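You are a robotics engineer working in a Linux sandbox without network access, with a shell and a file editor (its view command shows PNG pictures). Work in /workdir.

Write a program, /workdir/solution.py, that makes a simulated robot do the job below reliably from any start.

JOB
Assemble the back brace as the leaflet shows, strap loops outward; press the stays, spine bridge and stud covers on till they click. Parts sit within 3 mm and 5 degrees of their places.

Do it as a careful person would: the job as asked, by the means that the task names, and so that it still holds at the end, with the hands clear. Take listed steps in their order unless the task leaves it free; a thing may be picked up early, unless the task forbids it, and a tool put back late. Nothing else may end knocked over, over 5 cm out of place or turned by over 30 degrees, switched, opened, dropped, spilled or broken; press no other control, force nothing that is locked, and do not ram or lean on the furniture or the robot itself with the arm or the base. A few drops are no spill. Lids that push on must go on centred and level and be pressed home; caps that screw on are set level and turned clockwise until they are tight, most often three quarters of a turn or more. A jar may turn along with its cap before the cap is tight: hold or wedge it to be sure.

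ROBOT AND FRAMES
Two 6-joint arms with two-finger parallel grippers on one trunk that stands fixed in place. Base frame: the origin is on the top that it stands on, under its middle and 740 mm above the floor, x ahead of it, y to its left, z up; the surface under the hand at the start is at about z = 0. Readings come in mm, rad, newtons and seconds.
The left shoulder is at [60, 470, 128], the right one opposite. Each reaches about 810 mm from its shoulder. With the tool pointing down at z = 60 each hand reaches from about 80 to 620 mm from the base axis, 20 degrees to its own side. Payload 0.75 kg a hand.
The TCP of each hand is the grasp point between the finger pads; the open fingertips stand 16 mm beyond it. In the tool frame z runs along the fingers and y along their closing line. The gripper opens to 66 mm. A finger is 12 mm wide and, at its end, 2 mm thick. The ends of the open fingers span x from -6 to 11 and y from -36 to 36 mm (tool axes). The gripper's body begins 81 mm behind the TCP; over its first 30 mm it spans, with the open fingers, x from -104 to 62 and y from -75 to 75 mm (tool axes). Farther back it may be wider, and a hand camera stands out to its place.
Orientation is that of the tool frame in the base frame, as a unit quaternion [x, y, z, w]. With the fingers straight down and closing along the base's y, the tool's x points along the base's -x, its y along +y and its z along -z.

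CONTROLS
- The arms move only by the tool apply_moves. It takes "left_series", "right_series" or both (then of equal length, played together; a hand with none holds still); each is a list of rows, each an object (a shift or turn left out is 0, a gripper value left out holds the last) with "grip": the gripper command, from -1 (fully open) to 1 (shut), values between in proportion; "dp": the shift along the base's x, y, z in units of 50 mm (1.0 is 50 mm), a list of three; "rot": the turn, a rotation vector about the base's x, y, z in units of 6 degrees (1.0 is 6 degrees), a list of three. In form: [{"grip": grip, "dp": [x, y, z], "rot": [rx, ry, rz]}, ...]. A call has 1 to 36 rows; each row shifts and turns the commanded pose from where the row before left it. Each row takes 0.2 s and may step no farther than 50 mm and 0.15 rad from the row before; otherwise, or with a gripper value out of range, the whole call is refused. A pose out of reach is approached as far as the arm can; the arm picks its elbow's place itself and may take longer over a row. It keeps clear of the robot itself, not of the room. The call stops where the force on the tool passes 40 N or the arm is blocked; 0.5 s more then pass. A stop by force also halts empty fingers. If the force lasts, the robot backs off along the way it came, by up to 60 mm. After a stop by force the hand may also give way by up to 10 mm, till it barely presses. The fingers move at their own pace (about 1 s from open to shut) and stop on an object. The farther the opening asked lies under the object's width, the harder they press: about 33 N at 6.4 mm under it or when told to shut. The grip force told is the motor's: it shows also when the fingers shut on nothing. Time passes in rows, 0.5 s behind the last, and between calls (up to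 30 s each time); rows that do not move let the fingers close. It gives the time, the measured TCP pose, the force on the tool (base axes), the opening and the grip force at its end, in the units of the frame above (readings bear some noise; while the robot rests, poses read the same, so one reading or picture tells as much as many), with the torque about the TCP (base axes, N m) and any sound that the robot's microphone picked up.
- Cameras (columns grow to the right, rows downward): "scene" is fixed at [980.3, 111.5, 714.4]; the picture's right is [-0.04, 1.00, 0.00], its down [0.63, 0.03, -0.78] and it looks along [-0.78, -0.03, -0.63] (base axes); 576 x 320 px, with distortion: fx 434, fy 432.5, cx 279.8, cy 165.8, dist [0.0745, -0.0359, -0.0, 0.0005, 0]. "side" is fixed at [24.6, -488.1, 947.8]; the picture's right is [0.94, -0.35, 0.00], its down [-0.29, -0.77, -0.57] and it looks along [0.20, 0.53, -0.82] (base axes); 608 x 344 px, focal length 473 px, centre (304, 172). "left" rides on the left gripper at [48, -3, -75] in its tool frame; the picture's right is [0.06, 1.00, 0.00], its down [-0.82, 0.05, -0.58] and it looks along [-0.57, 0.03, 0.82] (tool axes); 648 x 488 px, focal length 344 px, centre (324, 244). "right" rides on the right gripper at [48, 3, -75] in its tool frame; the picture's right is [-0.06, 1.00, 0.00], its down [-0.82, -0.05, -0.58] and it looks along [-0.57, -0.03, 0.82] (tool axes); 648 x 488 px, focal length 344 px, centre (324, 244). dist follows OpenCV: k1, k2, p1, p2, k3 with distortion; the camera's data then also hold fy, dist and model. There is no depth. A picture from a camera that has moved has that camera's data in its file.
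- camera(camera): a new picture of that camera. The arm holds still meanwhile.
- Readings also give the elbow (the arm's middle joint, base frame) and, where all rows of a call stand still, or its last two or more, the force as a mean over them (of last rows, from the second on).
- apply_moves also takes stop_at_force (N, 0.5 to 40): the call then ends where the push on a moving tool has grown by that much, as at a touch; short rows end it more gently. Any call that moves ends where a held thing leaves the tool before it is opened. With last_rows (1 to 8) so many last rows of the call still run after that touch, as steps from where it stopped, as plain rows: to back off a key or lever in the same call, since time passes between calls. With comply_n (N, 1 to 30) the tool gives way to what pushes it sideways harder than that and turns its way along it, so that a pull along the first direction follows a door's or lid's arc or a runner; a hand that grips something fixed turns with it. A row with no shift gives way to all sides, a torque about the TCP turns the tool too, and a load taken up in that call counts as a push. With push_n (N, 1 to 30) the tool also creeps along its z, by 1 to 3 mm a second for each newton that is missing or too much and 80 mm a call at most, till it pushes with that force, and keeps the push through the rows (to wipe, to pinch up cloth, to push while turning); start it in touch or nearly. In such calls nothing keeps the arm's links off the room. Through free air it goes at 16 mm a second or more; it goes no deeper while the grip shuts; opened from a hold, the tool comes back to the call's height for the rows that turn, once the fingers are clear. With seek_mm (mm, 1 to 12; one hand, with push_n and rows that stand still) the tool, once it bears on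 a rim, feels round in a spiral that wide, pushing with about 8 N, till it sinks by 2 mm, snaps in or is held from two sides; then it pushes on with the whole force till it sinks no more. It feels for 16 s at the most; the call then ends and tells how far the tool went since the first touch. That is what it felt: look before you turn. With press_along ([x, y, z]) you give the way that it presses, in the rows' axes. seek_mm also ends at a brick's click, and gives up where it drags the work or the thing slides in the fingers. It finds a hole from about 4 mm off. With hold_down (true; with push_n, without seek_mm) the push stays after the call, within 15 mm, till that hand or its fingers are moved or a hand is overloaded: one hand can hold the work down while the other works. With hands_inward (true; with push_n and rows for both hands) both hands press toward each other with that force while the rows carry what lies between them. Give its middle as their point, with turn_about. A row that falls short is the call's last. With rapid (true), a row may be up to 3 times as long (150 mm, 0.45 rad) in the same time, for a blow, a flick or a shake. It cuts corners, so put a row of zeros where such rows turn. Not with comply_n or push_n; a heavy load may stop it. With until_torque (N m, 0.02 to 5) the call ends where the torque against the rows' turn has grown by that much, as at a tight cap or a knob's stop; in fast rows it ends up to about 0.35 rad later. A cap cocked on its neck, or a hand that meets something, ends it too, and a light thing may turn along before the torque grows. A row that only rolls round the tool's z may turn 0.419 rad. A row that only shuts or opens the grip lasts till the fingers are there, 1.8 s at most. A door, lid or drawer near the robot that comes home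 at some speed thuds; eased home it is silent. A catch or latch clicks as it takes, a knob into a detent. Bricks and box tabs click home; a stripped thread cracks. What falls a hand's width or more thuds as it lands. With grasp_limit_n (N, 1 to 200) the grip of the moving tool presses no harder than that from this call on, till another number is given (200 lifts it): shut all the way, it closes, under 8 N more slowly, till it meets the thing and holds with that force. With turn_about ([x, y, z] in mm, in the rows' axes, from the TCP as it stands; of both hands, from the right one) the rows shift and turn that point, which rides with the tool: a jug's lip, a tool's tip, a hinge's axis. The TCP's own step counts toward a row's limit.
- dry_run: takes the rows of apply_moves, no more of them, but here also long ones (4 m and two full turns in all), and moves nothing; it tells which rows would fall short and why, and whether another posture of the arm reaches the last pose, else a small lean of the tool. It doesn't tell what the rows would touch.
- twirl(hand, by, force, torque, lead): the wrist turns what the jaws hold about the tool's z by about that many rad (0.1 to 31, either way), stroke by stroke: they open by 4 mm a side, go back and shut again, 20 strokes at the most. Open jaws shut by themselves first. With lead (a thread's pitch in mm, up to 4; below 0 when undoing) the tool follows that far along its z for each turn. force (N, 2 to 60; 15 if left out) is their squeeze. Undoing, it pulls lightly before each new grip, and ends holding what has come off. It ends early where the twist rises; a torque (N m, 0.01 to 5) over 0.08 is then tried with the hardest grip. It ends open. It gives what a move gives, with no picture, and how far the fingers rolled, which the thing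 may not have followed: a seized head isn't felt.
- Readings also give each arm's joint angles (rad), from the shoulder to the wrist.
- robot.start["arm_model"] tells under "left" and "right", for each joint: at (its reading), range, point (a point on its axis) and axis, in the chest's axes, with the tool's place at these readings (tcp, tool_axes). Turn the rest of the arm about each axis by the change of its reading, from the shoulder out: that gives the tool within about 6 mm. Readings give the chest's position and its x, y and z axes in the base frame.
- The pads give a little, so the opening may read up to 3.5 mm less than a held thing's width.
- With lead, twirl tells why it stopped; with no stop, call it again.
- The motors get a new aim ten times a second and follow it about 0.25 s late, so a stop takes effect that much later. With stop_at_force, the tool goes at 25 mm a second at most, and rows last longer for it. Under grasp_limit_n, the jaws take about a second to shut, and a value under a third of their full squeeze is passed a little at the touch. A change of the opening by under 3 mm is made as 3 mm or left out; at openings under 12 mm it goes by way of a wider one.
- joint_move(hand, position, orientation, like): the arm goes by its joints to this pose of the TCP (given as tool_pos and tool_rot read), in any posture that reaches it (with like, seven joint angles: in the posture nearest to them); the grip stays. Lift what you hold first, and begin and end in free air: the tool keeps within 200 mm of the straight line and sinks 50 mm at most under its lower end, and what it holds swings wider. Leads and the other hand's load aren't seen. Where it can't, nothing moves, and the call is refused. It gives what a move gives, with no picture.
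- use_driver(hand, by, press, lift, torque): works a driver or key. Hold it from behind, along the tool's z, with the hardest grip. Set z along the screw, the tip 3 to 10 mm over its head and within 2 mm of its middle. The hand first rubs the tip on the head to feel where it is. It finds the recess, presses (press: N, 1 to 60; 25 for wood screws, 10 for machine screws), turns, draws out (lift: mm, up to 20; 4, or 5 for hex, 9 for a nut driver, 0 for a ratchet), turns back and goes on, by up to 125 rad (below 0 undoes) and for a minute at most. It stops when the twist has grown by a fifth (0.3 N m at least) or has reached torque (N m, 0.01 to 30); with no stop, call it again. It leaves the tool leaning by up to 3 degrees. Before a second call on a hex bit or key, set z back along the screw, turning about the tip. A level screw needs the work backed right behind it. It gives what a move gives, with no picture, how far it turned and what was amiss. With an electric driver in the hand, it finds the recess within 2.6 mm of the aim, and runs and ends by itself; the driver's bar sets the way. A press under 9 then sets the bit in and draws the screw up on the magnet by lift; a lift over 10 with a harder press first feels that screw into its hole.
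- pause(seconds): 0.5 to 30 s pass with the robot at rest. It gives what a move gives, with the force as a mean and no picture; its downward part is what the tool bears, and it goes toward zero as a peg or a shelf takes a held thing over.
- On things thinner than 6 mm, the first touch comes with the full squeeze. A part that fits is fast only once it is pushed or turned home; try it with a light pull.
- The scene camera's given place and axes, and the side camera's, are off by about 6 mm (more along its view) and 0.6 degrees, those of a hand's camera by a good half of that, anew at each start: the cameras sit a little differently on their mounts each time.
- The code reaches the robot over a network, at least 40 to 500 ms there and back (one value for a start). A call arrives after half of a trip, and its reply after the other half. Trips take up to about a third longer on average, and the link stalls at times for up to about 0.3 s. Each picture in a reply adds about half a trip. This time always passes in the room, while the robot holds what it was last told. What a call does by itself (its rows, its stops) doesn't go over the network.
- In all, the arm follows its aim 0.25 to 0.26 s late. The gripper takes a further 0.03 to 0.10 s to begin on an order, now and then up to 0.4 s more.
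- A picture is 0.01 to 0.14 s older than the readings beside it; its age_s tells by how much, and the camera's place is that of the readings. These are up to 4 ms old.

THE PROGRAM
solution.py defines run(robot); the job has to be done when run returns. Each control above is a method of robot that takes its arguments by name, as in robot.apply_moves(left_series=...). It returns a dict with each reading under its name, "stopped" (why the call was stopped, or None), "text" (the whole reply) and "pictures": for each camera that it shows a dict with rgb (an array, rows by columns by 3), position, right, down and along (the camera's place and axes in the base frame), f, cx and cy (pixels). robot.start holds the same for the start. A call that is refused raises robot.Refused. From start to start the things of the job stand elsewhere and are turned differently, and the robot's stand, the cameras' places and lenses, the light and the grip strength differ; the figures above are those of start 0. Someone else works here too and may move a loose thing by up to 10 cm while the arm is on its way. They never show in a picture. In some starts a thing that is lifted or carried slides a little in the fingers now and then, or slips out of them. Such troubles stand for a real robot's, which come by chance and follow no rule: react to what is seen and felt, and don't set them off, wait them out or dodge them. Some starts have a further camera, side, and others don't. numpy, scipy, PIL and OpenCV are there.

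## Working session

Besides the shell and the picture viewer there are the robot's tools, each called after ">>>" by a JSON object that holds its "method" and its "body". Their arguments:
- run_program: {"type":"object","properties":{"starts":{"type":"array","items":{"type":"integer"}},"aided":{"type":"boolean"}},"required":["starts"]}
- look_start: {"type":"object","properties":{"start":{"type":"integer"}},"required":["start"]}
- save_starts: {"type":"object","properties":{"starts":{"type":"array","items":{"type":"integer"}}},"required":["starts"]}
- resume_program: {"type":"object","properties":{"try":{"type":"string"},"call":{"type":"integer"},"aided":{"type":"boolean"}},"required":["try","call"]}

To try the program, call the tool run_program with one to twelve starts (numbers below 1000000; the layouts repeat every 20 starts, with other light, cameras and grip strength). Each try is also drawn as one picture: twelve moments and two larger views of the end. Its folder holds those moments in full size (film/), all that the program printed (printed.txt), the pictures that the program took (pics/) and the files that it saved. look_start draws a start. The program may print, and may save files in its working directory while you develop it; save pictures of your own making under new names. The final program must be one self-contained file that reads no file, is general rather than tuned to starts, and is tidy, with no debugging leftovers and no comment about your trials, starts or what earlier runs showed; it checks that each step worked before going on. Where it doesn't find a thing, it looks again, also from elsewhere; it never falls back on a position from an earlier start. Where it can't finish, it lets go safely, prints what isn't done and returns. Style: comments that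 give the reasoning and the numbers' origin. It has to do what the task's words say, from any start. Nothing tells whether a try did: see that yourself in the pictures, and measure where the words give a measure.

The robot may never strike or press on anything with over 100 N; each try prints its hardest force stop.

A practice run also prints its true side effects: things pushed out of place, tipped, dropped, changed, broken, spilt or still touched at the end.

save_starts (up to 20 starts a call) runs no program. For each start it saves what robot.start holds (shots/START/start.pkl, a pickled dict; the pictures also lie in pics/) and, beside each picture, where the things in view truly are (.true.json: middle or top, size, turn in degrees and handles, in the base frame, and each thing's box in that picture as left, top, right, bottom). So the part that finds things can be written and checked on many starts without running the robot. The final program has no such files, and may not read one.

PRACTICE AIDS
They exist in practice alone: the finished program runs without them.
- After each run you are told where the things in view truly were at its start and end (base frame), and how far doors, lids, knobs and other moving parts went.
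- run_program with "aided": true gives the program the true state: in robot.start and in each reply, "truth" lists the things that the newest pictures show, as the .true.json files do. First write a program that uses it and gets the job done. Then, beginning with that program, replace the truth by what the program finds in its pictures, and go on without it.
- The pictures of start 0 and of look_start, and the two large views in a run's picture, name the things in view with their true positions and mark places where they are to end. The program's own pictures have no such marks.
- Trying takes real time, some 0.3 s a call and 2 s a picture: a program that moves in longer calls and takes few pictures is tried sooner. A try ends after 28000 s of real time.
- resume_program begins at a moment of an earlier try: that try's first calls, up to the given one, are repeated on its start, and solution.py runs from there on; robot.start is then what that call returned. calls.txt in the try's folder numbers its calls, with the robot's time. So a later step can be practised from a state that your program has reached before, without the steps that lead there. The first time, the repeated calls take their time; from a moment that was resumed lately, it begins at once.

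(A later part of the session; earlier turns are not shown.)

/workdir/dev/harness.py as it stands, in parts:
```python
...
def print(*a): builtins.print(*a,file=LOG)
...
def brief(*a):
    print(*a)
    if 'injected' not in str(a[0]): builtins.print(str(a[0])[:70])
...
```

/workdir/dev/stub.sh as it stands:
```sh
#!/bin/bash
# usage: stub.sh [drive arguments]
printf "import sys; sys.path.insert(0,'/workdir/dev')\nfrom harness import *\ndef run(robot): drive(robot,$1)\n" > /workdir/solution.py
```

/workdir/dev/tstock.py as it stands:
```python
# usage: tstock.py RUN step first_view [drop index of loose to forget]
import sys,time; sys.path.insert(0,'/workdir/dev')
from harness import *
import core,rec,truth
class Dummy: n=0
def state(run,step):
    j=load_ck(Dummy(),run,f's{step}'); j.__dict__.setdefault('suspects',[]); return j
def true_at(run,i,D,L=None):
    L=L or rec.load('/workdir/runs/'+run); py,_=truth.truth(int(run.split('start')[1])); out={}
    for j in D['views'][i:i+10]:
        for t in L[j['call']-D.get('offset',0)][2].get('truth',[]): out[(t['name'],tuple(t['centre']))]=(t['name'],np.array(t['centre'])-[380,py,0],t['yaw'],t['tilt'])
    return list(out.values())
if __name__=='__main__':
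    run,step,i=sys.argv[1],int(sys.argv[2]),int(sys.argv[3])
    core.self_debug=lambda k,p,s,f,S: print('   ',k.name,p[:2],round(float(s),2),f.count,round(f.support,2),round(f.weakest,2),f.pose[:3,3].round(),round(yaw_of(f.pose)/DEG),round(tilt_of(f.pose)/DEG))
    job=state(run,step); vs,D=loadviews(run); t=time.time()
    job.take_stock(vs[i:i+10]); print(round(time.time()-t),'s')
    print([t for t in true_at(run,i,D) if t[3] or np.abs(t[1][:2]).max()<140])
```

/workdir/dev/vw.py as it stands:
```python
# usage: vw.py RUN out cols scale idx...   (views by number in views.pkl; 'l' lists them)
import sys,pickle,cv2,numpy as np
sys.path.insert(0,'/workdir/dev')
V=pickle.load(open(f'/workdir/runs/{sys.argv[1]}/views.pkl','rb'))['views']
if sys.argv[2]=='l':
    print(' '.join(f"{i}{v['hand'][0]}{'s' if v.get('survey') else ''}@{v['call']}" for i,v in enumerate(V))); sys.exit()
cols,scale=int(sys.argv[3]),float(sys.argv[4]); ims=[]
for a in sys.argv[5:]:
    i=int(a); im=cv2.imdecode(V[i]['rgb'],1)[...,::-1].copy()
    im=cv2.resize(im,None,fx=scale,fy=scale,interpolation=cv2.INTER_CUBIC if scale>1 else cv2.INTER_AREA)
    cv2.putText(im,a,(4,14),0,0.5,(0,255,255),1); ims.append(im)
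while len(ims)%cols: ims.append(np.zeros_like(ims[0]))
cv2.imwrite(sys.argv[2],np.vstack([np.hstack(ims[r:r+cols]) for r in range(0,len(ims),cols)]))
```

```bash
cd /workdir; cat solution.py
cat > dev/brief.py <<'E'
# usage: brief.py RUN [first_line last_line]
import sys,re
L=open(f'/workdir/runs/{sys.argv[1]}/log.txt').read().splitlines()
a,b=(int(sys.argv[2]),int(sys.argv[3])) if len(sys.argv)>2 else (0,999999)
for i,l in enumerate(L):
    w=l.split()
    if not a<=i<=b or w[0] in('panel','carrier','shut','dragged'): continue
    l=re.sub(r'\[\[.*','',l); l=re.sub(r' +',' ',l).replace(', ',',').replace('[ ','[')
    if w[0] in('down','lowered','touch','pushed'): l=re.sub(r' z .*?w [\d.]+','',l)
    print(i,l[:150])
E
python dev/brief.py 031_start12 | tail -48; python dev/brief.py 031_start13 | head -16
```

```text
import sys; sys.path.insert(0,'/workdir/dev')
from harness import *
def run(robot): drive(robot,drops=range(19))
30  seated #51 195 1.0 1.0 [0.6 -0.6 1.4 0. 0.6 -0.1] z 14.4
31  touch left (0,9.0,90,10) 1.0 @229 
32  pushed @231 [-0.4 -1. -0.1] snap 
33 2 short stay [25. 322. 17.] ('left',(0,2.5,0,0),3.1,True)
34  lying #52 147 1.0 1.0 [0.3 -0.1 0.1 0. 0.2 -0. ] z 17.1
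35  down @243 [-0.5 -0.5 -0. ] 
37 Step 3: the left arm was stopped: injected.
38  stock 17 of 17 [('stay',26,234,17,0),('stay',45,262,17,0)]
39 2 short stay [45. 262. 17.] ('left',(-15,2.5,0,-10),3.6,True)
40  lying #63 169 0.95 0.85 [-0.1 -0.6 -0.4 0.1 0. 0.1] z 17.0
41  down @284 [0.3 -0.2 0.6] 
43  held #64 146 0.6 0.2 [0.6 -0.2 0.7 0. -1.5 0.2] z 47.3
45  lowered 0.3 @299 
46  seated #65 182 0.98 0.94 [0.4 -0.1 0.1 -0.2 0.7 0.2] z 13.1
47  touch left (0,9.0,90,0) 0.1 @318 
48 Step 3: the left arm was stopped: stopped in row 4 (left hand): the force on the tool passed its limit at 43 N (the readings are from after the stop);
49  stock 17 of 17 [('stay',25,234,17,0),('stay',0,48,12,0)]
50  seated #76 188 1.0 1.0 [0.1 -0.2 -0.8 -0.3 0.5 -0.3] z 11.6
51  touch left (0,9.0,90,10) -0.1 @374 
52 Step 3: the left arm was stopped: stopped in row 2 (left hand): the force on the tool passed its limit at 43 N (the readings are from after the stop);
53  stock 17 of 17 [('stay',0,50,12,0),('stay',26,234,17,0)]
54  seated #87 160 1.0 1.0 [0.5 -0.7 0.5 0.1 0.4 -0. ] z 12.8
55  touch left (0,9.0,0,-10) -0.2 @428 
56 Step 3: the left arm was stopped: stopped in row 3 (left hand): the force on the tool passed its limit at 44 N (the readings are from after the stop);
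57  stock 17 of 17 [('stay',0,49,12,0),('stay',25,234,17,0)]
58  seated #98 103 0.99 1.0 [1.6 -0.3 -0.1 0. -0.4 0.3] z 11.9
59  touch left (0,9.0,90,0) 0.0 @484 
60 Step 3: the left arm was stopped: stopped in row 4 (left hand): the force on the tool passed its limit at 42 N (the readings are from after the stop);
61  stock 17 of 17 [('stay',0,49,12,0),('stay',25,234,17,0)]
62  seated #109 188 0.98 0.98 [1.4 -0.5 -0.7 -0.3 -0.2 -0.1] z 11.3
63  touch left (0,9.0,0,0) -0.0 @540 
64 Step 3: the left arm was stopped: stopped in row 5 (left hand): the force on the tool passed its limit at 43 N (the readings are from after the stop);
65  stock 17 of 17 [('stay',0,49,12,0),('stay',25,234,17,0)]
66  seated #120 103 0.98 1.0 [1.6 -0.6 -0.5 -0. -0.4 0.2] z 12.0
67  touch left (0,9.0,90,18) -0.1 @596 
68 Step 3: the left arm was stopped: stopped in row 3 (left hand): the force on the tool passed its limit at 45 N (the readings are from after the stop);
69  stock 17 of 17 [('stay',2,50,12,0),('stay',25,234,17,0)]
70 2 short stay [2. 50. 12.] ('left',(30,2.5,0,10),3.8,True)
71  lying #131 114 1.0 1.0 [-0.1 -0.7 -0. 0. 0.1 0.1] z 12.2
72  down @645 [0.5 -0.8 -0.5] 
74  held #132 83 0.54 0.15 [0.8 -0.3 -0.1 0.1 -1.2 0.3] z 45.7
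76  lowered 0.3 @661 
77  seated #133 102 1.0 1.0 [0.2 -1.1 0. 0.2 0.3 0.1] z 13.0
78  touch left (0,9.0,90,10) -0.1 @680 
79 Step 3: the left arm was stopped: stopped in row 5 (left hand): the force on the tool passed its limit at 44 N (the readings are from after the stop);
80 GIVING UP step 3 failed eight times
81 Not fitted: short stay (step 3),short stay (step 4),spine bridge (step 5),pulley carrier (step 6),pulley carrier (step 7),pulley (step 8),pulley (step
82 done 2 cpu 52 MB 344
0  stock 19 of 19 [('pley',-236,-297,0,0),('pley',-247,-115,0,0),('pley',-149,-177,9,0),('pley',-212,46,0,0),('sdge',-155,0,16,0),('sver',-120,251,9,0),
1 0 long stay [24. 366. 17.] ('left',(-22,2.5,0,0),3.3,True)
2  lying #24 190 1.0 1.0 [0.9 -0.6 0.1 0. -0.1 -0.1] z 17.4
3  down @65 [2. -0.1 0.9] 
5 Step 1: the left arm was stopped: injected.
6  stock 19 of 19 [('pley',-237,-296,0,0),('pley',-247,-115,0,0),('pley',-149,-177,9,0),('pley',-212,46,0,0),('sdge',-155,0,16,0),('sver',-120,251,9,0),
7 0 long stay [23. 72. 18.] ('left',(-22,2.5,0,0),3.8,True)
8  lying #35 99 0.95 0.41 [3.8 -4.2 -4.2 -12. -0.2 -0.1] z 13.1
9  down @106 [-0.2 -1.5 0.3] 
11 Step 1: the long stay is not between the fingers.
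12  stock 19 of 19 [('pley',-236,-296,0,0),('pley',-247,-115,0,0),('pley',-149,-177,8,0),('pley',-212,46,0,0),('sdge',-155,0,16,0),('sver',-120,251,9,0),
13 0 long stay [22. 72. 18.] ('left',(36,2.5,0,0),4.7,True)
14  lying #46 71 0.96 0.86 [1.1 4.2 -4. 13.7 -0.2 0. ] z 13.0
15  down @142 [-0.2 0.3 0.1] 
17 Step 1: the long stay is not between the fingers.
18  stock 19 of 19 [('pley',-236,-296,-1,0),('pley',-247,-115,0,0),('pley',-149,-177,8,0),('pley',-212,46,-1,0),('sdge',-155,0,16,0),('sver',-120,251,9,0
```

```bash
cd /workdir; python dev/brief.py 031_start15 | tail -42; python dev/brief.py 031_start16
```

```text
14  lowered 1.5 @127 
15  seated #37 150 1.0 1.0 [0.4 -0.5 1.2 0.1 -0.2 0.2] z 14.2
16  touch right (0,9.0,0,10) 0.5 @149 
17  pushed @151 [-0.3 0.6 0.8] snap 
18 1 long stay [63. 145. 20.] ('left',(-48,2.5,0,34),8.9,True)
19  lying #38 138 1.0 1.0 [0. -0.4 -0.4 0.2 -0.4 0. ] z 19.6
20  down @164 [-0.9 -0.5 -0.4] 
22  travel 80 False @165 z 33.8 F [0. 1. 1.] w 12.9 
23 Step 2: the left arm was stopped: injected.
24  stock 17 of 18 []
25  stock 17 of 18 []
26  stock 17 of 18 []
27 Step 2: no long stay is to be seen.
28  stock 17 of 18 []
29  stock 18 of 18 [('ltay',90,12,20,0)]
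30 1 long stay [90. 12. 20.] ('right',(-48,2.5,0,26),6.0,True)
31  lying #89 85 0.61 0.0 [0. -0.2 0. -0. -0. 0. ] z 20.3
32 Step 2: the long stay is no longer where it was.
33  stock 17 of 18 []
34  stock 17 of 18 []
35  stock 17 of 18 []
36 Step 2: no long stay is to be seen.
37  stock 17 of 18 []
38  stock 17 of 18 []
39  stock 17 of 18 []
40 Step 2: no long stay is to be seen.
41  stock 17 of 18 []
42  stock 17 of 18 []
43  stock 17 of 18 []
44 Step 2: no long stay is to be seen.
45  stock 17 of 18 []
46  stock 18 of 18 [('ltay',89,12,20,0)]
47 1 long stay [89. 12. 20.] ('right',(48,2.5,0,-18),6.3,True)
48  lying #200 64 0.69 0.15 [-0.5 0.4 -0. -0. 0. 0.1] z 20.1
49 Step 2: the long stay is no longer where it was.
50  stock 18 of 18 [('ltay',-209,-479,0,0)]
51 1 long stay [-209. -479. -0.] ('right',(-48,4.8,0,34),16.0,True)
52  travel 125 False @550 z 243.3 F [4. 0. 2.] w 66.0 
53 Step 2: the right arm was stopped: stopped in row 5 (right hand): the force on the tool passed its limit at 49 N (the readings are from after the stop
54 GIVING UP step 2 failed eight times
55 Not fitted: long stay (step 2),short stay (step 3),short stay (step 4),spine bridge (step 5),pulley carrier (step 6),pulley carrier (step 7),pulley (s
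56 done 1 cpu 636 MB 430
0  stock 19 of 19 [('pley',-256,-182,0,0),('pley',-242,4,0,0),('pley',-232,-257,0,0),('sver',-162,319,9,0),('sver',-113,280,8,0),('sver',-223,252,0,0),(
1 0 long stay [24. 366. 17.] ('left',(-36,2.5,0,18),5.9,True)
2  lying #24 171 1.0 1.0 [0.2 -0.9 0.3 0. 0.1 -0.1] z 17.1
3  down @66 [0.2 -0.5 0.7] 
5 Step 1: the left arm was stopped: injected.
6  stock 18 of 19 [('pley',-256,-182,0,0),('pley',-242,4,0,0),('pley',-232,-257,0,0),('sver',-162,318,9,0),('sver',-113,280,8,0),('sver',-223,252,0,0),(
7  stock 19 of 19 [('pley',-256,-182,0,0),('pley',-242,4,0,0),('pley',-232,-257,0,0),('sver',-162,318,9,0),('sver',-113,280,8,0),('sver',-223,252,0,0),(
8 0 long stay [57. 290. 15.] ('left',(-48,4.8,0,18),10.0,True)
9  lying #45 177 0.92 0.22 [-1.9 -0.1 0. -0. 1.2 0.1] z 15.3
10 Step 1: the long stay is no longer where it was.
11  stock 19 of 19 [('pley',-256,-182,0,0),('pley',-242,4,0,0),('pley',-232,-257,0,0),('sver',-162,318,9,0),('sver',-113,280,8,0),('sver',-223,252,0,0),(
12 0 long stay [59. 290. 15.] ('left',(48,4.8,0,-18),9.7,True)
13  lying #56 117 0.97 0.86 [2.1 -0.1 0.6 0. -0.5 0. ] z 15.7
14  down @154 [-0.1 0.6 -2.5] 
16  travel 80 False @155 z 25.2 F [-3. 1. 11.] w 13.2 
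17  held #57 93 0.9 0.85 [-1. 0.7 0.1 0.2 0.2 -0.6] z 45.1
19  lowered 0.2 @168 
20  seated #58 138 1.0 1.0 [-0.1 -0.6 -0.1 0.1 -0.2 -0.1] z 12.9
21  touch right (0,9.0,90,10) 0.5 @189 
22  pushed @192 [0.9 0.1 0.8] snap 
23 1 long stay [27. 274. 13.] ('left',(0,2.5,0,0),3.5,False)
24  lying #59 165 1.0 1.0 [0.1 -1.6 1.3 18.1 -0.6 0.5] z 14.5
25  down @206 [0.1 -0.2 -0.2] 
27 Step 2: the left arm was stopped: injected.
28  stock 18 of 18 [('ltay',-73,143,17,13)]
29 1 long stay [-73. 143. 17.] ('right',(-22,2.5,0,18),4.5,True)
30  lying #70 87 1.0 1.0 [0.1 0.1 0.8 2.3 -0. -0.1] z 17.5
31  down @246 [0.1 0.4 -0.5] 
33  held #71 138 0.86 0.78 [-0.4 -0.1 -0.6 -0.2 -1.3 -0.6] z 45.1
35  lowered 0.4 @262 
36  seated #72 159 1.0 1.0 [0.3 0.5 0.8 -0.1 0.1 -0.2] z 13.8
37  touch right (0,9.0,90,10) 0.3 @281 
38  pushed @282 [-0.8 0.3 0.4] snap 
39 2 short stay [25. 321. 16.] ('left',(-15,2.5,0,18),4.3,True)
40  lying #73 147 1.0 1.0 [0.1 -0.1 0.8 0. 0.3 -0.1] z 17.0
41  down @296 [1.2 -0.8 0.3] 
43 Step 3: the left arm was stopped: injected.
44  stock 17 of 17 [('stay',25,234,16,0),('stay',47,219,17,0)]
45 2 short stay [25. 234. 16.] ('left',(-54,2.5,0,10),4.7,False)
46  lying #84 96 1.0 1.0 [-0.2 -0.6 0.9 0.1 -0.1 -0.2] z 17.0
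47  down @337 [-0. -0.6 -0.2] 
49  held #85 119 0.97 0.9 [-0.8 -0.2 0. -0.1 -0.4 -0.2] z 26.9
50  lowered 0.2 @350 
51 2 short stay [-282. 60. 0.] ('left',(-30,2.5,0,18),5.7,True)
52  lying #86 145 0.99 1.0 [0.9 1.2 0.4 -0. -0.1 0.2] z 0.4
53  down @363 [-0.4 -0.8 -0.2] 
55  held #87 122 0.77 0.23 [-0.3 -0.3 -0.3 0.1 0.2 -0. ] z 45.0
57  lowered 2.5 @380 
58  seated #88 145 0.94 0.03 [-0. 0.3 0. -0. -1.1 0.1] z 13.0
59 Step 3: the short stay does not sit at its place.
60  stock 17 of 17 [('stay',47,219,17,0),('stay',3,49,14,1)]
61 2 short stay [3. 49. 14.] ('left',(-30,2.5,0,18),4.8,True)
62  lying #99 151 1.0 1.0 [-0.9 0.3 1.2 -0. -1.7 -0.1] z 15.2
63  down @420 [-0.1 -0.3 -0.1] 
65  held #100 122 0.78 0.32 [-0.3 -0.1 -0.1 0.1 0. 0.3] z 46.2
67  lowered 4.5 @435 
68  held #101 123 0.78 0.28 [-0. -0.1 0.1 0. -0.3 -0. ] z 37.8
70  lowered 0.6 @449 
71  seated #102 146 1.0 1.0 [0.5 -0.3 1.4 -0. 0.3 -0. ] z 14.4
72  touch right (0,9.0,90,26) 0.4 @470 
73  pushed @474 [0.2 0.8 0.3] snap 
74 3 short stay [47. 219. 17.] ('left',(0,2.5,0,0),3.2,False)
75  lying #103 145 1.0 1.0 [0.1 -0.4 0.5 -0. 0.2 -0. ] z 17.0
76  down @488 [0. 0.1 0. ] 
78 Step 4: the left arm was stopped: injected.
79  stock 15 of 16 []
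80  stock 16 of 16 [('stay',-217,64,3,22)]
81 3 short stay [-217. 64. 3.] ('right',(0,2.5,0,26),5.4,True)
82  travel 180 True @541 z 245.1 F [3. 1. 2.] w 65.9 
83  lying #124 69 0.97 1.0 [0.1 2.3 -1.4 15.5 -8.5 -1.7] z 1.3
84  travel 180 True @544 z 69.2 F [-0. 2. 3.] w 26.0 
85  down @553 [0. 0. -0.1] 
87 Step 4: the short stay is not between the fingers.
88  stock 16 of 16 [('stay',-219,68,2,8)]
89 3 short stay [-219. 68. 2.] ('right',(-15,2.5,0,10),3.7,True)
90  lying #135 78 0.95 0.66 [-2.9 0.3 -0.3 0. 0.9 4.8] z 1.0
91  down @589 [0.4 2.1 -0.7] 
92  down @595 [-0.2 -0.3 0.3] 
94 Step 4: the short stay is not between the fingers.
95  stock 16 of 16 [('stay',-221,69,1,8)]
96 3 short stay [-221. 69. 1.] ('right',(15,2.5,0,0),3.3,True)
97  lying #146 67 0.94 0.73 [0.7 0.8 -0.9 5.9 5.2 2.7] z 0.2
98  down @632 [-0.8 0.1 0.3] 
100 Step 4: the short stay is not between the fingers.
101  stock 16 of 16 [('stay',-224,66,0,0)]
102 3 short stay [-224. 66. 0.] ('right',(0,2.5,0,0),3.4,True)
103  lying #157 145 0.5 0.01 [3.3 -0.5 -0.1 0.1 -0.1 0. ] z 0.1
104 Step 4: the short stay is no longer where it was.
105  stock 16 of 16 [('stay',-223,66,0,0)]
106 3 short stay [-223. 66. 0.] ('right',(-30,2.5,0,-10),4.6,True)
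107  lying #168 179 0.49 0.01 [-0.9 0. -0.2 0.2 -0.1 -0. ] z -0.0
108 Step 4: the short stay is no longer where it was.
109  stock 16 of 16 [('stay',-224,66,0,0)]
110 3 short stay [-224. 66. 0.] ('right',(-15,2.5,0,-10),4.6,True)
111  lying #179 166 0.5 0.01 [3.4 -0.1 -0.1 0.2 -0.2 0.1] z 0.1
112 Step 4: the short stay is no longer where it was.
113  stock 16 of 16 [('stay',-219,64,3,27)]
114 3 short stay [-219. 64. 3.] ('right',(-30,4.8,0,26),11.5,True)
115  travel 180 True @743 z 245.1 F [3. 1. 3.] w 65.9 
116  lying #190 142 0.86 0.25 [-1.5 2.9 -1.8 27.2 -2.5 -2. ] z -0.1
117 Step 4: the short stay is no longer where it was.
118 GIVING UP step 4 failed eight times
119 Not fitted: short stay (step 4),spine bridge (step 5),pulley carrier (step 6),pulley carrier (step 7),pulley (step 8),pulley (step 9),pulley (step 10)
120 done 3 cpu 192 MB 342
```

```bash
cd /workdir; wc -l src/*; cat src/0_head.py src/a_math.py src/b_shape.py src/c_parts.py
```

```text
    11 src/0_head.py
    82 src/a_math.py
   124 src/b_shape.py
   187 src/c_parts.py
   191 src/d_view.py
    38 src/e_fingers.py
   406 src/f_arm.py
   109 src/g_room.py
   294 src/h_find.py
   153 src/i_plan.py
   494 src/j_job.py
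  2089 total
"""Assembles the back brace as its leaflet shows: four stays, the spine bridge, two pulley carriers
with their strap loops outward, six pulleys, two pulley covers and four stud covers.

The guides take in misses of little more than a millimetre, while the arms' readings are out by
several mm and degrees.  So each arm first learns its errors from hand-camera views of the panel,
and all work is then done in the panel's frame.  The table is surveyed, and each part is looked at
again before it is gripped, in the fingers together with its place, and after it has been let go.
A part that has to click counts as fitted only when the click has been heard.  Whatever goes wrong
leads to a fresh survey and another try.
"""

import contextlib
import copy
import itertools

import cv2
import numpy as np
from scipy.linalg import block_diag
from scipy.optimize import linprog
from scipy.spatial import ConvexHull
from scipy.spatial.transform import Rotation

# ----------------------------------------------------------------------------------------------
# Poses.  Lengths are in mm and angles in rad; a pose is a 4 x 4 matrix.
# ----------------------------------------------------------------------------------------------

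X, Y, Z = np.eye(3)
DEG = np.pi / 180


def unit(v):
    v = np.asarray(v, float)
    return v / np.maximum(np.linalg.norm(v, axis=-1, keepdims=True), 1e-12)


def wrap(angle, period=2 * np.pi):
    return (angle + period / 2) % period - period / 2


def rot(vector):
    return cv2.Rodrigues(np.asarray(vector, float))[0]


def rotvec(matrix):
    return Rotation.from_matrix(matrix).as_rotvec()


def pose(position=(0, 0, 0), axes=None):
    T = np.eye(4)
    T[:3, 3] = position
    if axes is not None:
        T[:3, :3] = axes
    return T


def level(x, y, z, yaw=0.0):
    return pose((x, y, z), rot(Z * yaw))


def inv(T):
    return pose(-T[:3, :3].T @ T[:3, 3], T[:3, :3].T)


def apply(T, points):
    return np.asarray(points, float) @ T[:3, :3].T + T[:3, 3]


def nudged(T, step):
    """T shifted by step[:3] and turned about its own origin by step[3:], in the outer axes."""
    return pose(T[:3, 3] + step[:3], rot(step[3:]) @ T[:3, :3])


def gap(T, start):
    """The step for which nudged(start, step) is T."""
    return np.r_[T[:3, 3] - start[:3, 3], rotvec(T[:3, :3] @ start[:3, :3].T)]


def raised(T, height):
    return pose(T[:3, 3] + Z * height, T[:3, :3])


def yaw_of(T):
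    return np.arctan2(T[1, 0], T[0, 0])


def tilt_of(T):
    return np.arccos(np.clip(T[2, 2], -1, 1))


def spread(*sigmas):
    """Covariance of a step from three standard deviations in mm and three in degrees."""
    return np.diag((np.array(sigmas, float) * [1, 1, 1, DEG, DEG, DEG]) ** 2)


# ----------------------------------------------------------------------------------------------
# Shapes: edges to match against pictures, and convex solids that hide what lies behind them.
# ----------------------------------------------------------------------------------------------

# An edge is sought where a mix of red, green and blue falls from its inside to its outside.
# EITHER stands for a change of brightness in either direction.
UNSEEN, BRIGHT, DARK, PURPLE, ORANGE, WHITE, GREY, EITHER = range(-1, 7)
MIXES = np.array([[0.33, 0.34, 0.33], [-0.33, -0.34, -0.33], [0.35, -1.0, 0.55],
                  [1.0, -0.6, -0.5], [0.0, 0.2, 0.8], [-0.9, 0.0, 0.9], [0.33, 0.34, 0.33]], np.float32)
EDGE_PITCH = 1.5  # mm between the points taken along an edge


def circle(radius, x=0.0, y=0.0, corners=24):
    angles = np.arange(corners) * 2 * np.pi / corners
    radius = radius / np.cos(np.pi / corners)  # puts the middles of the sides on the circle
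    return np.c_[x + radius * np.cos(angles), y + radius * np.sin(angles)]


def rectangle(x0, x1, y0, y1):
    return np.array([[x0, y0], [x1, y0], [x1, y1], [x0, y1]], float)


def rounded(corners, radii, steps=4):
    """A convex outline with its corners rounded."""
    corners = np.asarray(corners, float)
    points = []
    for i, radius in enumerate(radii):
        a, b = unit(corners[i - 1] - corners[i]), unit(corners[(i + 1) % len(radii)] - corners[i])
        if not radius:
            points.append(corners[i])
            continue
        centre = corners[i] + unit(a + b) * radius / np.sin(np.arccos(a @ b) / 2)
        first = np.arctan2(a[0], -a[1])
        for angle in first + np.linspace(0, np.pi - np.arccos(a @ b), steps + 1):
            points.append(centre + radius * np.array([np.cos(angle), np.sin(angle)]))
    return np.array(points)


class Shape:
    """Outlines run anticlockwise seen from above; z = 0 is the underside."""

    def __init__(self):
        self.rows = []
        self.solids = []
        self.corners = []

    def edge(self, a, b, face, other, outward, mix, crease=UNSEEN):
        """An edge between two faces.  It shows as part of the contour where just one of them faces
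        the camera, and where both do only if a mix for such a crease is given."""
        count = max(1, int(np.linalg.norm(b - a) / EDGE_PITCH + 0.37))
        share = (np.arange(count) + 0.5)[:, None] / count
        rest = np.r_[unit(b - a), face, other, outward, mix, crease]
        self.rows.append(np.c_[a + share * (b - a), np.tile(rest, (count, 1))])

    def solid(self, points):
        planes = ConvexHull(points).equations
        self.solids.append(planes[np.unique(planes.round(3), axis=0, return_index=True)[1]])
        self.corners.append(np.asarray(points, float))

    def loft(self, rings, mix, crease=UNSEEN, upright=True, foot=True):
        """A solid through rings of (height, outline), from the bottom up.  upright and foot tell
        whether the edges between the rings, and those of the lowest ring, can be seen."""
        rings = [np.c_[outline, np.full(len(outline), z)] for z, outline in rings]
        self.solid(np.vstack(rings))
        if mix is None:
            return
        count = len(rings[0])
        along = np.roll(rings[0], -1, 0) - rings[0]
        outward = unit(np.cross(along, Z))
        sides = [unit(np.cross(along, high - low)) for low, high in zip(rings, rings[1:])]
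        faces = [np.tile(-Z, (count, 1))] + sides + [np.tile(Z, (count, 1))]
        for k, ring in enumerate(rings):
            for i in range(count):
                if foot or k:
                    self.edge(ring[i], ring[(i + 1) % count], faces[k + 1][i], faces[k][i], outward[i],
                              mix, crease if k == len(sides) else UNSEEN)
                if upright and k < len(sides):
                    self.edge(ring[i], rings[k + 1][i], sides[k][i - 1], sides[k][i],
                              unit(outward[i - 1] + outward[i]), mix)

    def prism(self, outline, low, high, mix, **options):
        self.loft([(low, outline), (high, outline)], mix, **options)

    def rim(self, outline, z, mix, crease=None, hole=False):
        """The border of an upper face, or of a hole in one."""
        ring = np.c_[outline, np.full(len(outline), z)]
        for a, b in zip(ring, np.roll(ring, -1, 0)):
            outward = unit(np.cross(b - a, Z)) * (-1 if hole else 1)
            self.edge(a, b, Z, outward, outward, mix, mix if crease is None else crease)

    def finish(self, swell=0.02):
        """Drops the edges along which one solid merely joins another.  By about `swell` all edges may
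        seem to lie farther out or in, as the light falls on their roundings; a fit solves for that
        too, or it would take it for a change of distance."""
        self.swell = swell
        self.hull = np.vstack(self.corners + [np.zeros((0, 3))])
        rows = np.vstack(self.rows)
        keep = np.ones(len(rows), bool)
        for planes in self.solids:
            here = (rows[:, :3] @ planes[:, :3].T + planes[:, 3]).max(1)
            beyond = ((rows[:, :3] + 0.3 * rows[:, 12:15]) @ planes[:, :3].T + planes[:, 3]).max(1)
            on_side = (np.abs(rows[:, :3] @ planes[:, :3].T + planes[:, 3])
                       + 9 * (np.abs(planes[:, 2]) > 0.9)).min(1) < 0.05
            keep &= ~((beyond < 0.01) & (on_side | (here < -0.05)))
        rows = rows[keep]
        self.point, self.along, self.face, self.other, self.outward = np.split(rows[:, :15], 5, 1)
        self.mix, self.crease = rows[:, 15:].astype(int).T
        return self

    def tipped(self, angle):
        """Its pose when it is tipped so far about y, with its middle over the origin, on the ground."""
        T = pose(axes=rot(Y * angle)) @ pose(-Z * self.hull[:, 2].max() / 2)
        return raised(T, -apply(T, self.hull)[:, 2].min())

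    def on_side(self):
        shape, T = copy.copy(self), self.tipped(np.pi / 2)
        shape.point, shape.hull = apply(T, self.point), apply(T, self.hull)
        shape.along, shape.face, shape.other, shape.outward = (
            vectors @ T[:3, :3].T for vectors in (self.along, self.face, self.other, self.outward))
        shape.corners = [apply(T, corners) for corners in self.corners]
        shape.solids = [planes @ inv(T) for planes in self.solids]
        return shape


# ----------------------------------------------------------------------------------------------
# The kit.  Sizes were measured in close pictures of the hand cameras.  The world frame has its
# origin on the table under the panel's post, with x along the spine toward the panel's longer end.
# ----------------------------------------------------------------------------------------------

BOARD_TOP, RAIL_TOP, PANEL_TOP = 9.0, 17.0, 13.0
BEVEL = 0.45  # by so much the edges that are seen lie inside the faces that touch
BOARD = rectangle(-195, 125, -392, 392)
STUD_X, STUD_Y, STUD_HEIGHT = 60.0, 90.0, 26.0
POST_HEIGHT, POCKET_HEIGHT = 17.0, 5.5
PIN_X, PIN_TOP = 31.0, 14.2
STAY_HEIGHT, CARRIER_HEIGHT, COVER_HEIGHT = 8.0, 5.0, 14.0
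VENTS = np.array([[16.0 * i, y] for y in (-32, 32) for i in range(-3, 4)])
POCKETS = {168: 16.0, 128: 48.0}  # a stay's length, and how far off the spine it belongs


def mirrored(half, radii):
    return rounded(half + [(x, -y) for x, y in half[::-1]], radii + radii[::-1])


PANEL_OUTLINE = mirrored([(-98, -39.5), (-82, -112), (78, -112), (112.4, -33.7)], [30, 16, 16, 30])


def panel_shape():
    shape = Shape()
    shape.rim(PANEL_OUTLINE, PANEL_TOP - BEVEL, GREY, crease=BRIGHT)
    for x, y in VENTS:
        shape.rim(circle(2.83, x, y, 12), PANEL_TOP - BEVEL, WHITE, hole=True)
    for x, y in itertools.product((-STUD_X, STUD_X), (-STUD_Y, STUD_Y)):
        shape.prism(circle(4, x, y, 12), PANEL_TOP, PANEL_TOP + STUD_HEIGHT, None)
    shape.prism(rectangle(-4, 4, -4, 4), PANEL_TOP, PANEL_TOP + POST_HEIGHT, None)
    return shape.finish()


def jig_shape():
    """What else a finger could land on: the board, its rails and stops, the panel and its pockets."""
    shape = Shape()
    shape.prism(BOARD, 0, BOARD_TOP, None)
    shape.prism(PANEL_OUTLINE, 0, PANEL_TOP, None)
    for side in (-1, 1):
        for x in (25 - 45, 25 + 45) if side > 0 else (25 - 58, 25 + 58):
            shape.prism(rectangle(x - 4, x + 4, side * 146, side * 380), 0, RAIL_TOP, None)
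        shape.prism(rectangle(-175, -135, side * 34, side * 42), 0, RAIL_TOP, None)
        shape.prism(rectangle(7 + side * 105, 7 + side * 114, -25, 25), 0, PANEL_TOP + 1, None)
        for x in (-50, 45):
            shape.prism(rectangle(x - 13, x + 13, side * 112, side * 121), 0, PANEL_TOP + 1, None)
        for (length, y), end in itertools.product(POCKETS.items(), (-1, 1)):
            for start, left, right in ((-14, -10, -8), (-14, 8, 10), (1, -10, 10)):
                wall = rectangle(end * (length / 2 + start), end * (length / 2 + 3), side * y + left, side * y + right)
                shape.prism(wall, 0, PANEL_TOP + POCKET_HEIGHT, None)
    return shape


def stay_shape(length):
    """A white bar with its edges rounded by 1.8 mm; its lit top ends halfway round them."""
    shape = Shape()
    rings = [(0, 0)] + [(STAY_HEIGHT - 1.8 * (1 - np.sin(a)), 1.8 * (1 - np.cos(a))) for a in np.linspace(0, np.pi / 2, 4)]
    shape.loft([(z, rectangle(inset - length / 2, length / 2 - inset, inset - 7, 7 - inset)) for z, inset in rings],
               WHITE, upright=False, foot=False)
    shape.rim(rectangle(0.4 - length / 2, length / 2 - 0.4, -6.6, 6.6), STAY_HEIGHT - 0.6, UNSEEN, crease=BRIGHT)
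    return shape.finish(swell=0.3)


def bridge_shape():
    shape = Shape()
    shape.prism(mirrored([(-57.9, -11.9), (-4.2, -17.9), (4.2, -17.9), (57.9, -11.9)], [6, 0, 0, 6]),
                BEVEL, 9 - BEVEL, PURPLE)
    shape.rim(rectangle(-4.4, 4.4, -4.4, 4.4), 9 - BEVEL, BRIGHT, hole=True)
    return shape.finish(swell=0.1)


def carrier_shape():
    """The strap loop is on the +y side."""
    shape, top = Shape(), CARRIER_HEIGHT - 0.3
    shape.prism(rectangle(-72.9, 72.9, -17.85, 17.85), BEVEL, top, DARK, crease=BRIGHT)
    shape.prism(rectangle(-26, 26, 28.05, 33.9), 1.05, 4.3, DARK)
    for end in (-1, 1):
        shape.rim(circle(4.5, end * STUD_X, 0, 16), top, EITHER, crease=BRIGHT, hole=True)
        shape.prism(rectangle(*sorted((end * 26, end * 31.9)), 17.85, 33.9), 1.05, 4.3, DARK)
    for x in (-PIN_X, 0, PIN_X):
        shape.prism(circle(2.9, x, 0, 12), top, PIN_TOP - 1, None)
        shape.rim(circle(2.3, x, 0, 12), PIN_TOP - 0.1, BRIGHT)
    return shape.finish(swell=0.1)


def pulley_shape():
    """Two thin flanges with the groove between them."""
    shape = Shape()
    for z in (0, 7.1):
        shape.prism(circle(11, corners=32), z, z + 0.8, ORANGE, upright=False)
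    shape.prism(circle(8.5), 0.1, 7.8, None)
    shape.rim(circle(3.76, corners=16), 7.9, BRIGHT, hole=True)
    return shape.finish(swell=0.1)


def cover_shape():
    """A roof over the pulleys between two blocks."""
    shape, top = Shape(), COVER_HEIGHT - BEVEL
    shape.prism(rectangle(-47, 47, -17.8, 17.8), 10.25, top, PURPLE)
    for end in (-1, 1):
        shape.prism(rectangle(*sorted((end * 47, end * 72.8)), -17.8, 17.8), BEVEL, top, PURPLE)
        shape.rim(circle(4.5, end * STUD_X, 0, 16), top, BRIGHT, hole=True)
    return shape.finish(swell=0.1)


def cap_shape(upside_down=False):
    shape, rings = Shape(), [(0.2, 8.9), (9.1, 8.9), (11.25, 7)]
    if upside_down:
        rings = [(11.5 - z, radius) for z, radius in rings[::-1]]
        shape.rim(circle(4.5, corners=16), rings[-1][0], BRIGHT, hole=True)
    shape.loft([(z, circle(radius, corners=32)) for z, radius in rings], DARK, crease=EITHER)
    return shape.finish(swell=0.1)


class Kind:
    """size: length, width and height of the plain body.  tint: its colour.  turns: how often it
    looks the same in a full turn (0 if round).  grips: where the fingers may take it, as x and
    the width there.  depths: how far above its underside the fingertips may be, the best first.
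    entry: how far above its place it first meets pocket, post, stud or pin."""

    def __init__(self, name, shape, size, tint, turns, grips, depths, entry, clicks):
        self.name, self.shape, self.size, self.tint, self.turns = name, shape, size, tint, turns
        self.grips, self.depths, self.entry, self.clicks = grips, depths, entry, clicks
        self.upright, self.stances, self.turned = self, [self], None

    def tumbled(self, shape, size, turns, depth):
        """The same part lying so that a quarter turn about y makes it lie as this kind does."""
        kind = Kind(self.name, shape, size, self.tint, turns, self.grips, (depth,), 0, False)
        kind.upright, kind.stances, kind.turned = self.upright, self.stances, self
        self.stances.append(kind)
        return kind

    def alike(self, T):
        """The poses in which it looks as it does at T."""
        count = self.turns or 24
        return [T @ level(0, 0, 0, 2 * np.pi * i / count) for i in range(count)]

    def misfit(self, T, place):
        """How far the worst corner of the underside lies beside and above where it belongs."""
        off = inv(place) @ T
        off = off @ level(0, 0, 0, wrap(yaw_of(off), 2 * np.pi / self.turns) - yaw_of(off) if self.turns else -yaw_of(off))
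        corners = np.c_[rectangle(-0.5, 0.5, -0.5, 0.5) * self.size[:2], np.zeros(4)]
        shifts = apply(off, corners) - corners
        return np.hypot(*shifts[:, :2].T).max(), shifts[:, 2].max()


def grips_along(offsets, width):
    return [(x, width) for offset in offsets for x in {offset, -offset}]


PANEL, JIG = panel_shape(), jig_shape()
LONG_STAY = Kind("long stay", stay_shape(168), (168, 14, 8), WHITE, 2, grips_along((0, 22, 36, 48, 60, 72), 14), (2.5, 4.8), POCKET_HEIGHT, True)
SHORT_STAY = Kind("short stay", stay_shape(128), (128, 14, 8), WHITE, 2, grips_along((0, 15, 30, 42, 54), 14), (2.5, 4.8), POCKET_HEIGHT, True)
BRIDGE = Kind("spine bridge", bridge_shape(), (115, 31, 9), PURPLE, 2, [(0, 36)] + grips_along((30,), 31), (2.5, 5.5), POST_HEIGHT - STAY_HEIGHT, True)
CARRIER = Kind("pulley carrier", carrier_shape(), (146, 36, CARRIER_HEIGHT), DARK, 1, grips_along((42, 50, 63), 36), (-1.0, 1.5), STUD_HEIGHT, False)
PULLEY = Kind("pulley", pulley_shape(), (22, 22, 8), ORANGE, 0, [(0, 22)], (2.0, 4.0), PIN_TOP - CARRIER_HEIGHT, False)
COVER = Kind("pulley cover", cover_shape(), (146, 36, COVER_HEIGHT), PURPLE, 2, grips_along((0, 25, 53, 65), 36), (5.0, 8.5), STUD_HEIGHT - CARRIER_HEIGHT, False)
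CAP = Kind("stud cover", cap_shape(), (18, 18, 11.5), DARK, 0, [(0, 18)], (3.0, 6.0), STUD_HEIGHT - CARRIER_HEIGHT - COVER_HEIGHT, True)

# The small round parts do not always lie as they go on.
CAP_ON_SIDE = CAP.tumbled(cap_shape(upside_down=True).on_side(), (11.5, 18, 18), 1, 3.5)
CAP_UPSIDE_DOWN = CAP_ON_SIDE.tumbled(cap_shape(upside_down=True), CAP.size, 0, 2.0)
PULLEY_ON_EDGE = PULLEY.tumbled(PULLEY.shape.on_side(), (8, 22, 22), 2, 6.0)

# The leaflet's steps in their order.  Each part lies on the one before.  A carrier's loop points away from the spine.
SIDES = (1, -1)
STEPS = ([(LONG_STAY, level(0, side * POCKETS[168], PANEL_TOP)) for side in SIDES]
         + [(SHORT_STAY, level(0, side * POCKETS[128], PANEL_TOP)) for side in SIDES]
         + [(BRIDGE, level(0, 0, PANEL_TOP + STAY_HEIGHT, np.pi / 2))]
         + [(CARRIER, level(0, side * STUD_Y, PANEL_TOP, (1 - side) * np.pi / 2)) for side in SIDES]
         + [(PULLEY, level(x, side * STUD_Y, PANEL_TOP + CARRIER_HEIGHT)) for side in SIDES for x in (PIN_X, 0, -PIN_X)]
         + [(COVER, level(0, side * STUD_Y, PANEL_TOP + CARRIER_HEIGHT)) for side in SIDES]
         + [(CAP, level(x, side * STUD_Y, PANEL_TOP + CARRIER_HEIGHT + COVER_HEIGHT)) for side in SIDES for x in (STUD_X, -STUD_X)])


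class Part:
    def __init__(self, kind, T):
        self.kind, self.pose = kind, T

    @property
    def body(self):
        return self.kind.shape, self.pose

    @property
    def top(self):
        return self.pose[2, 3] + self.kind.size[2]
```

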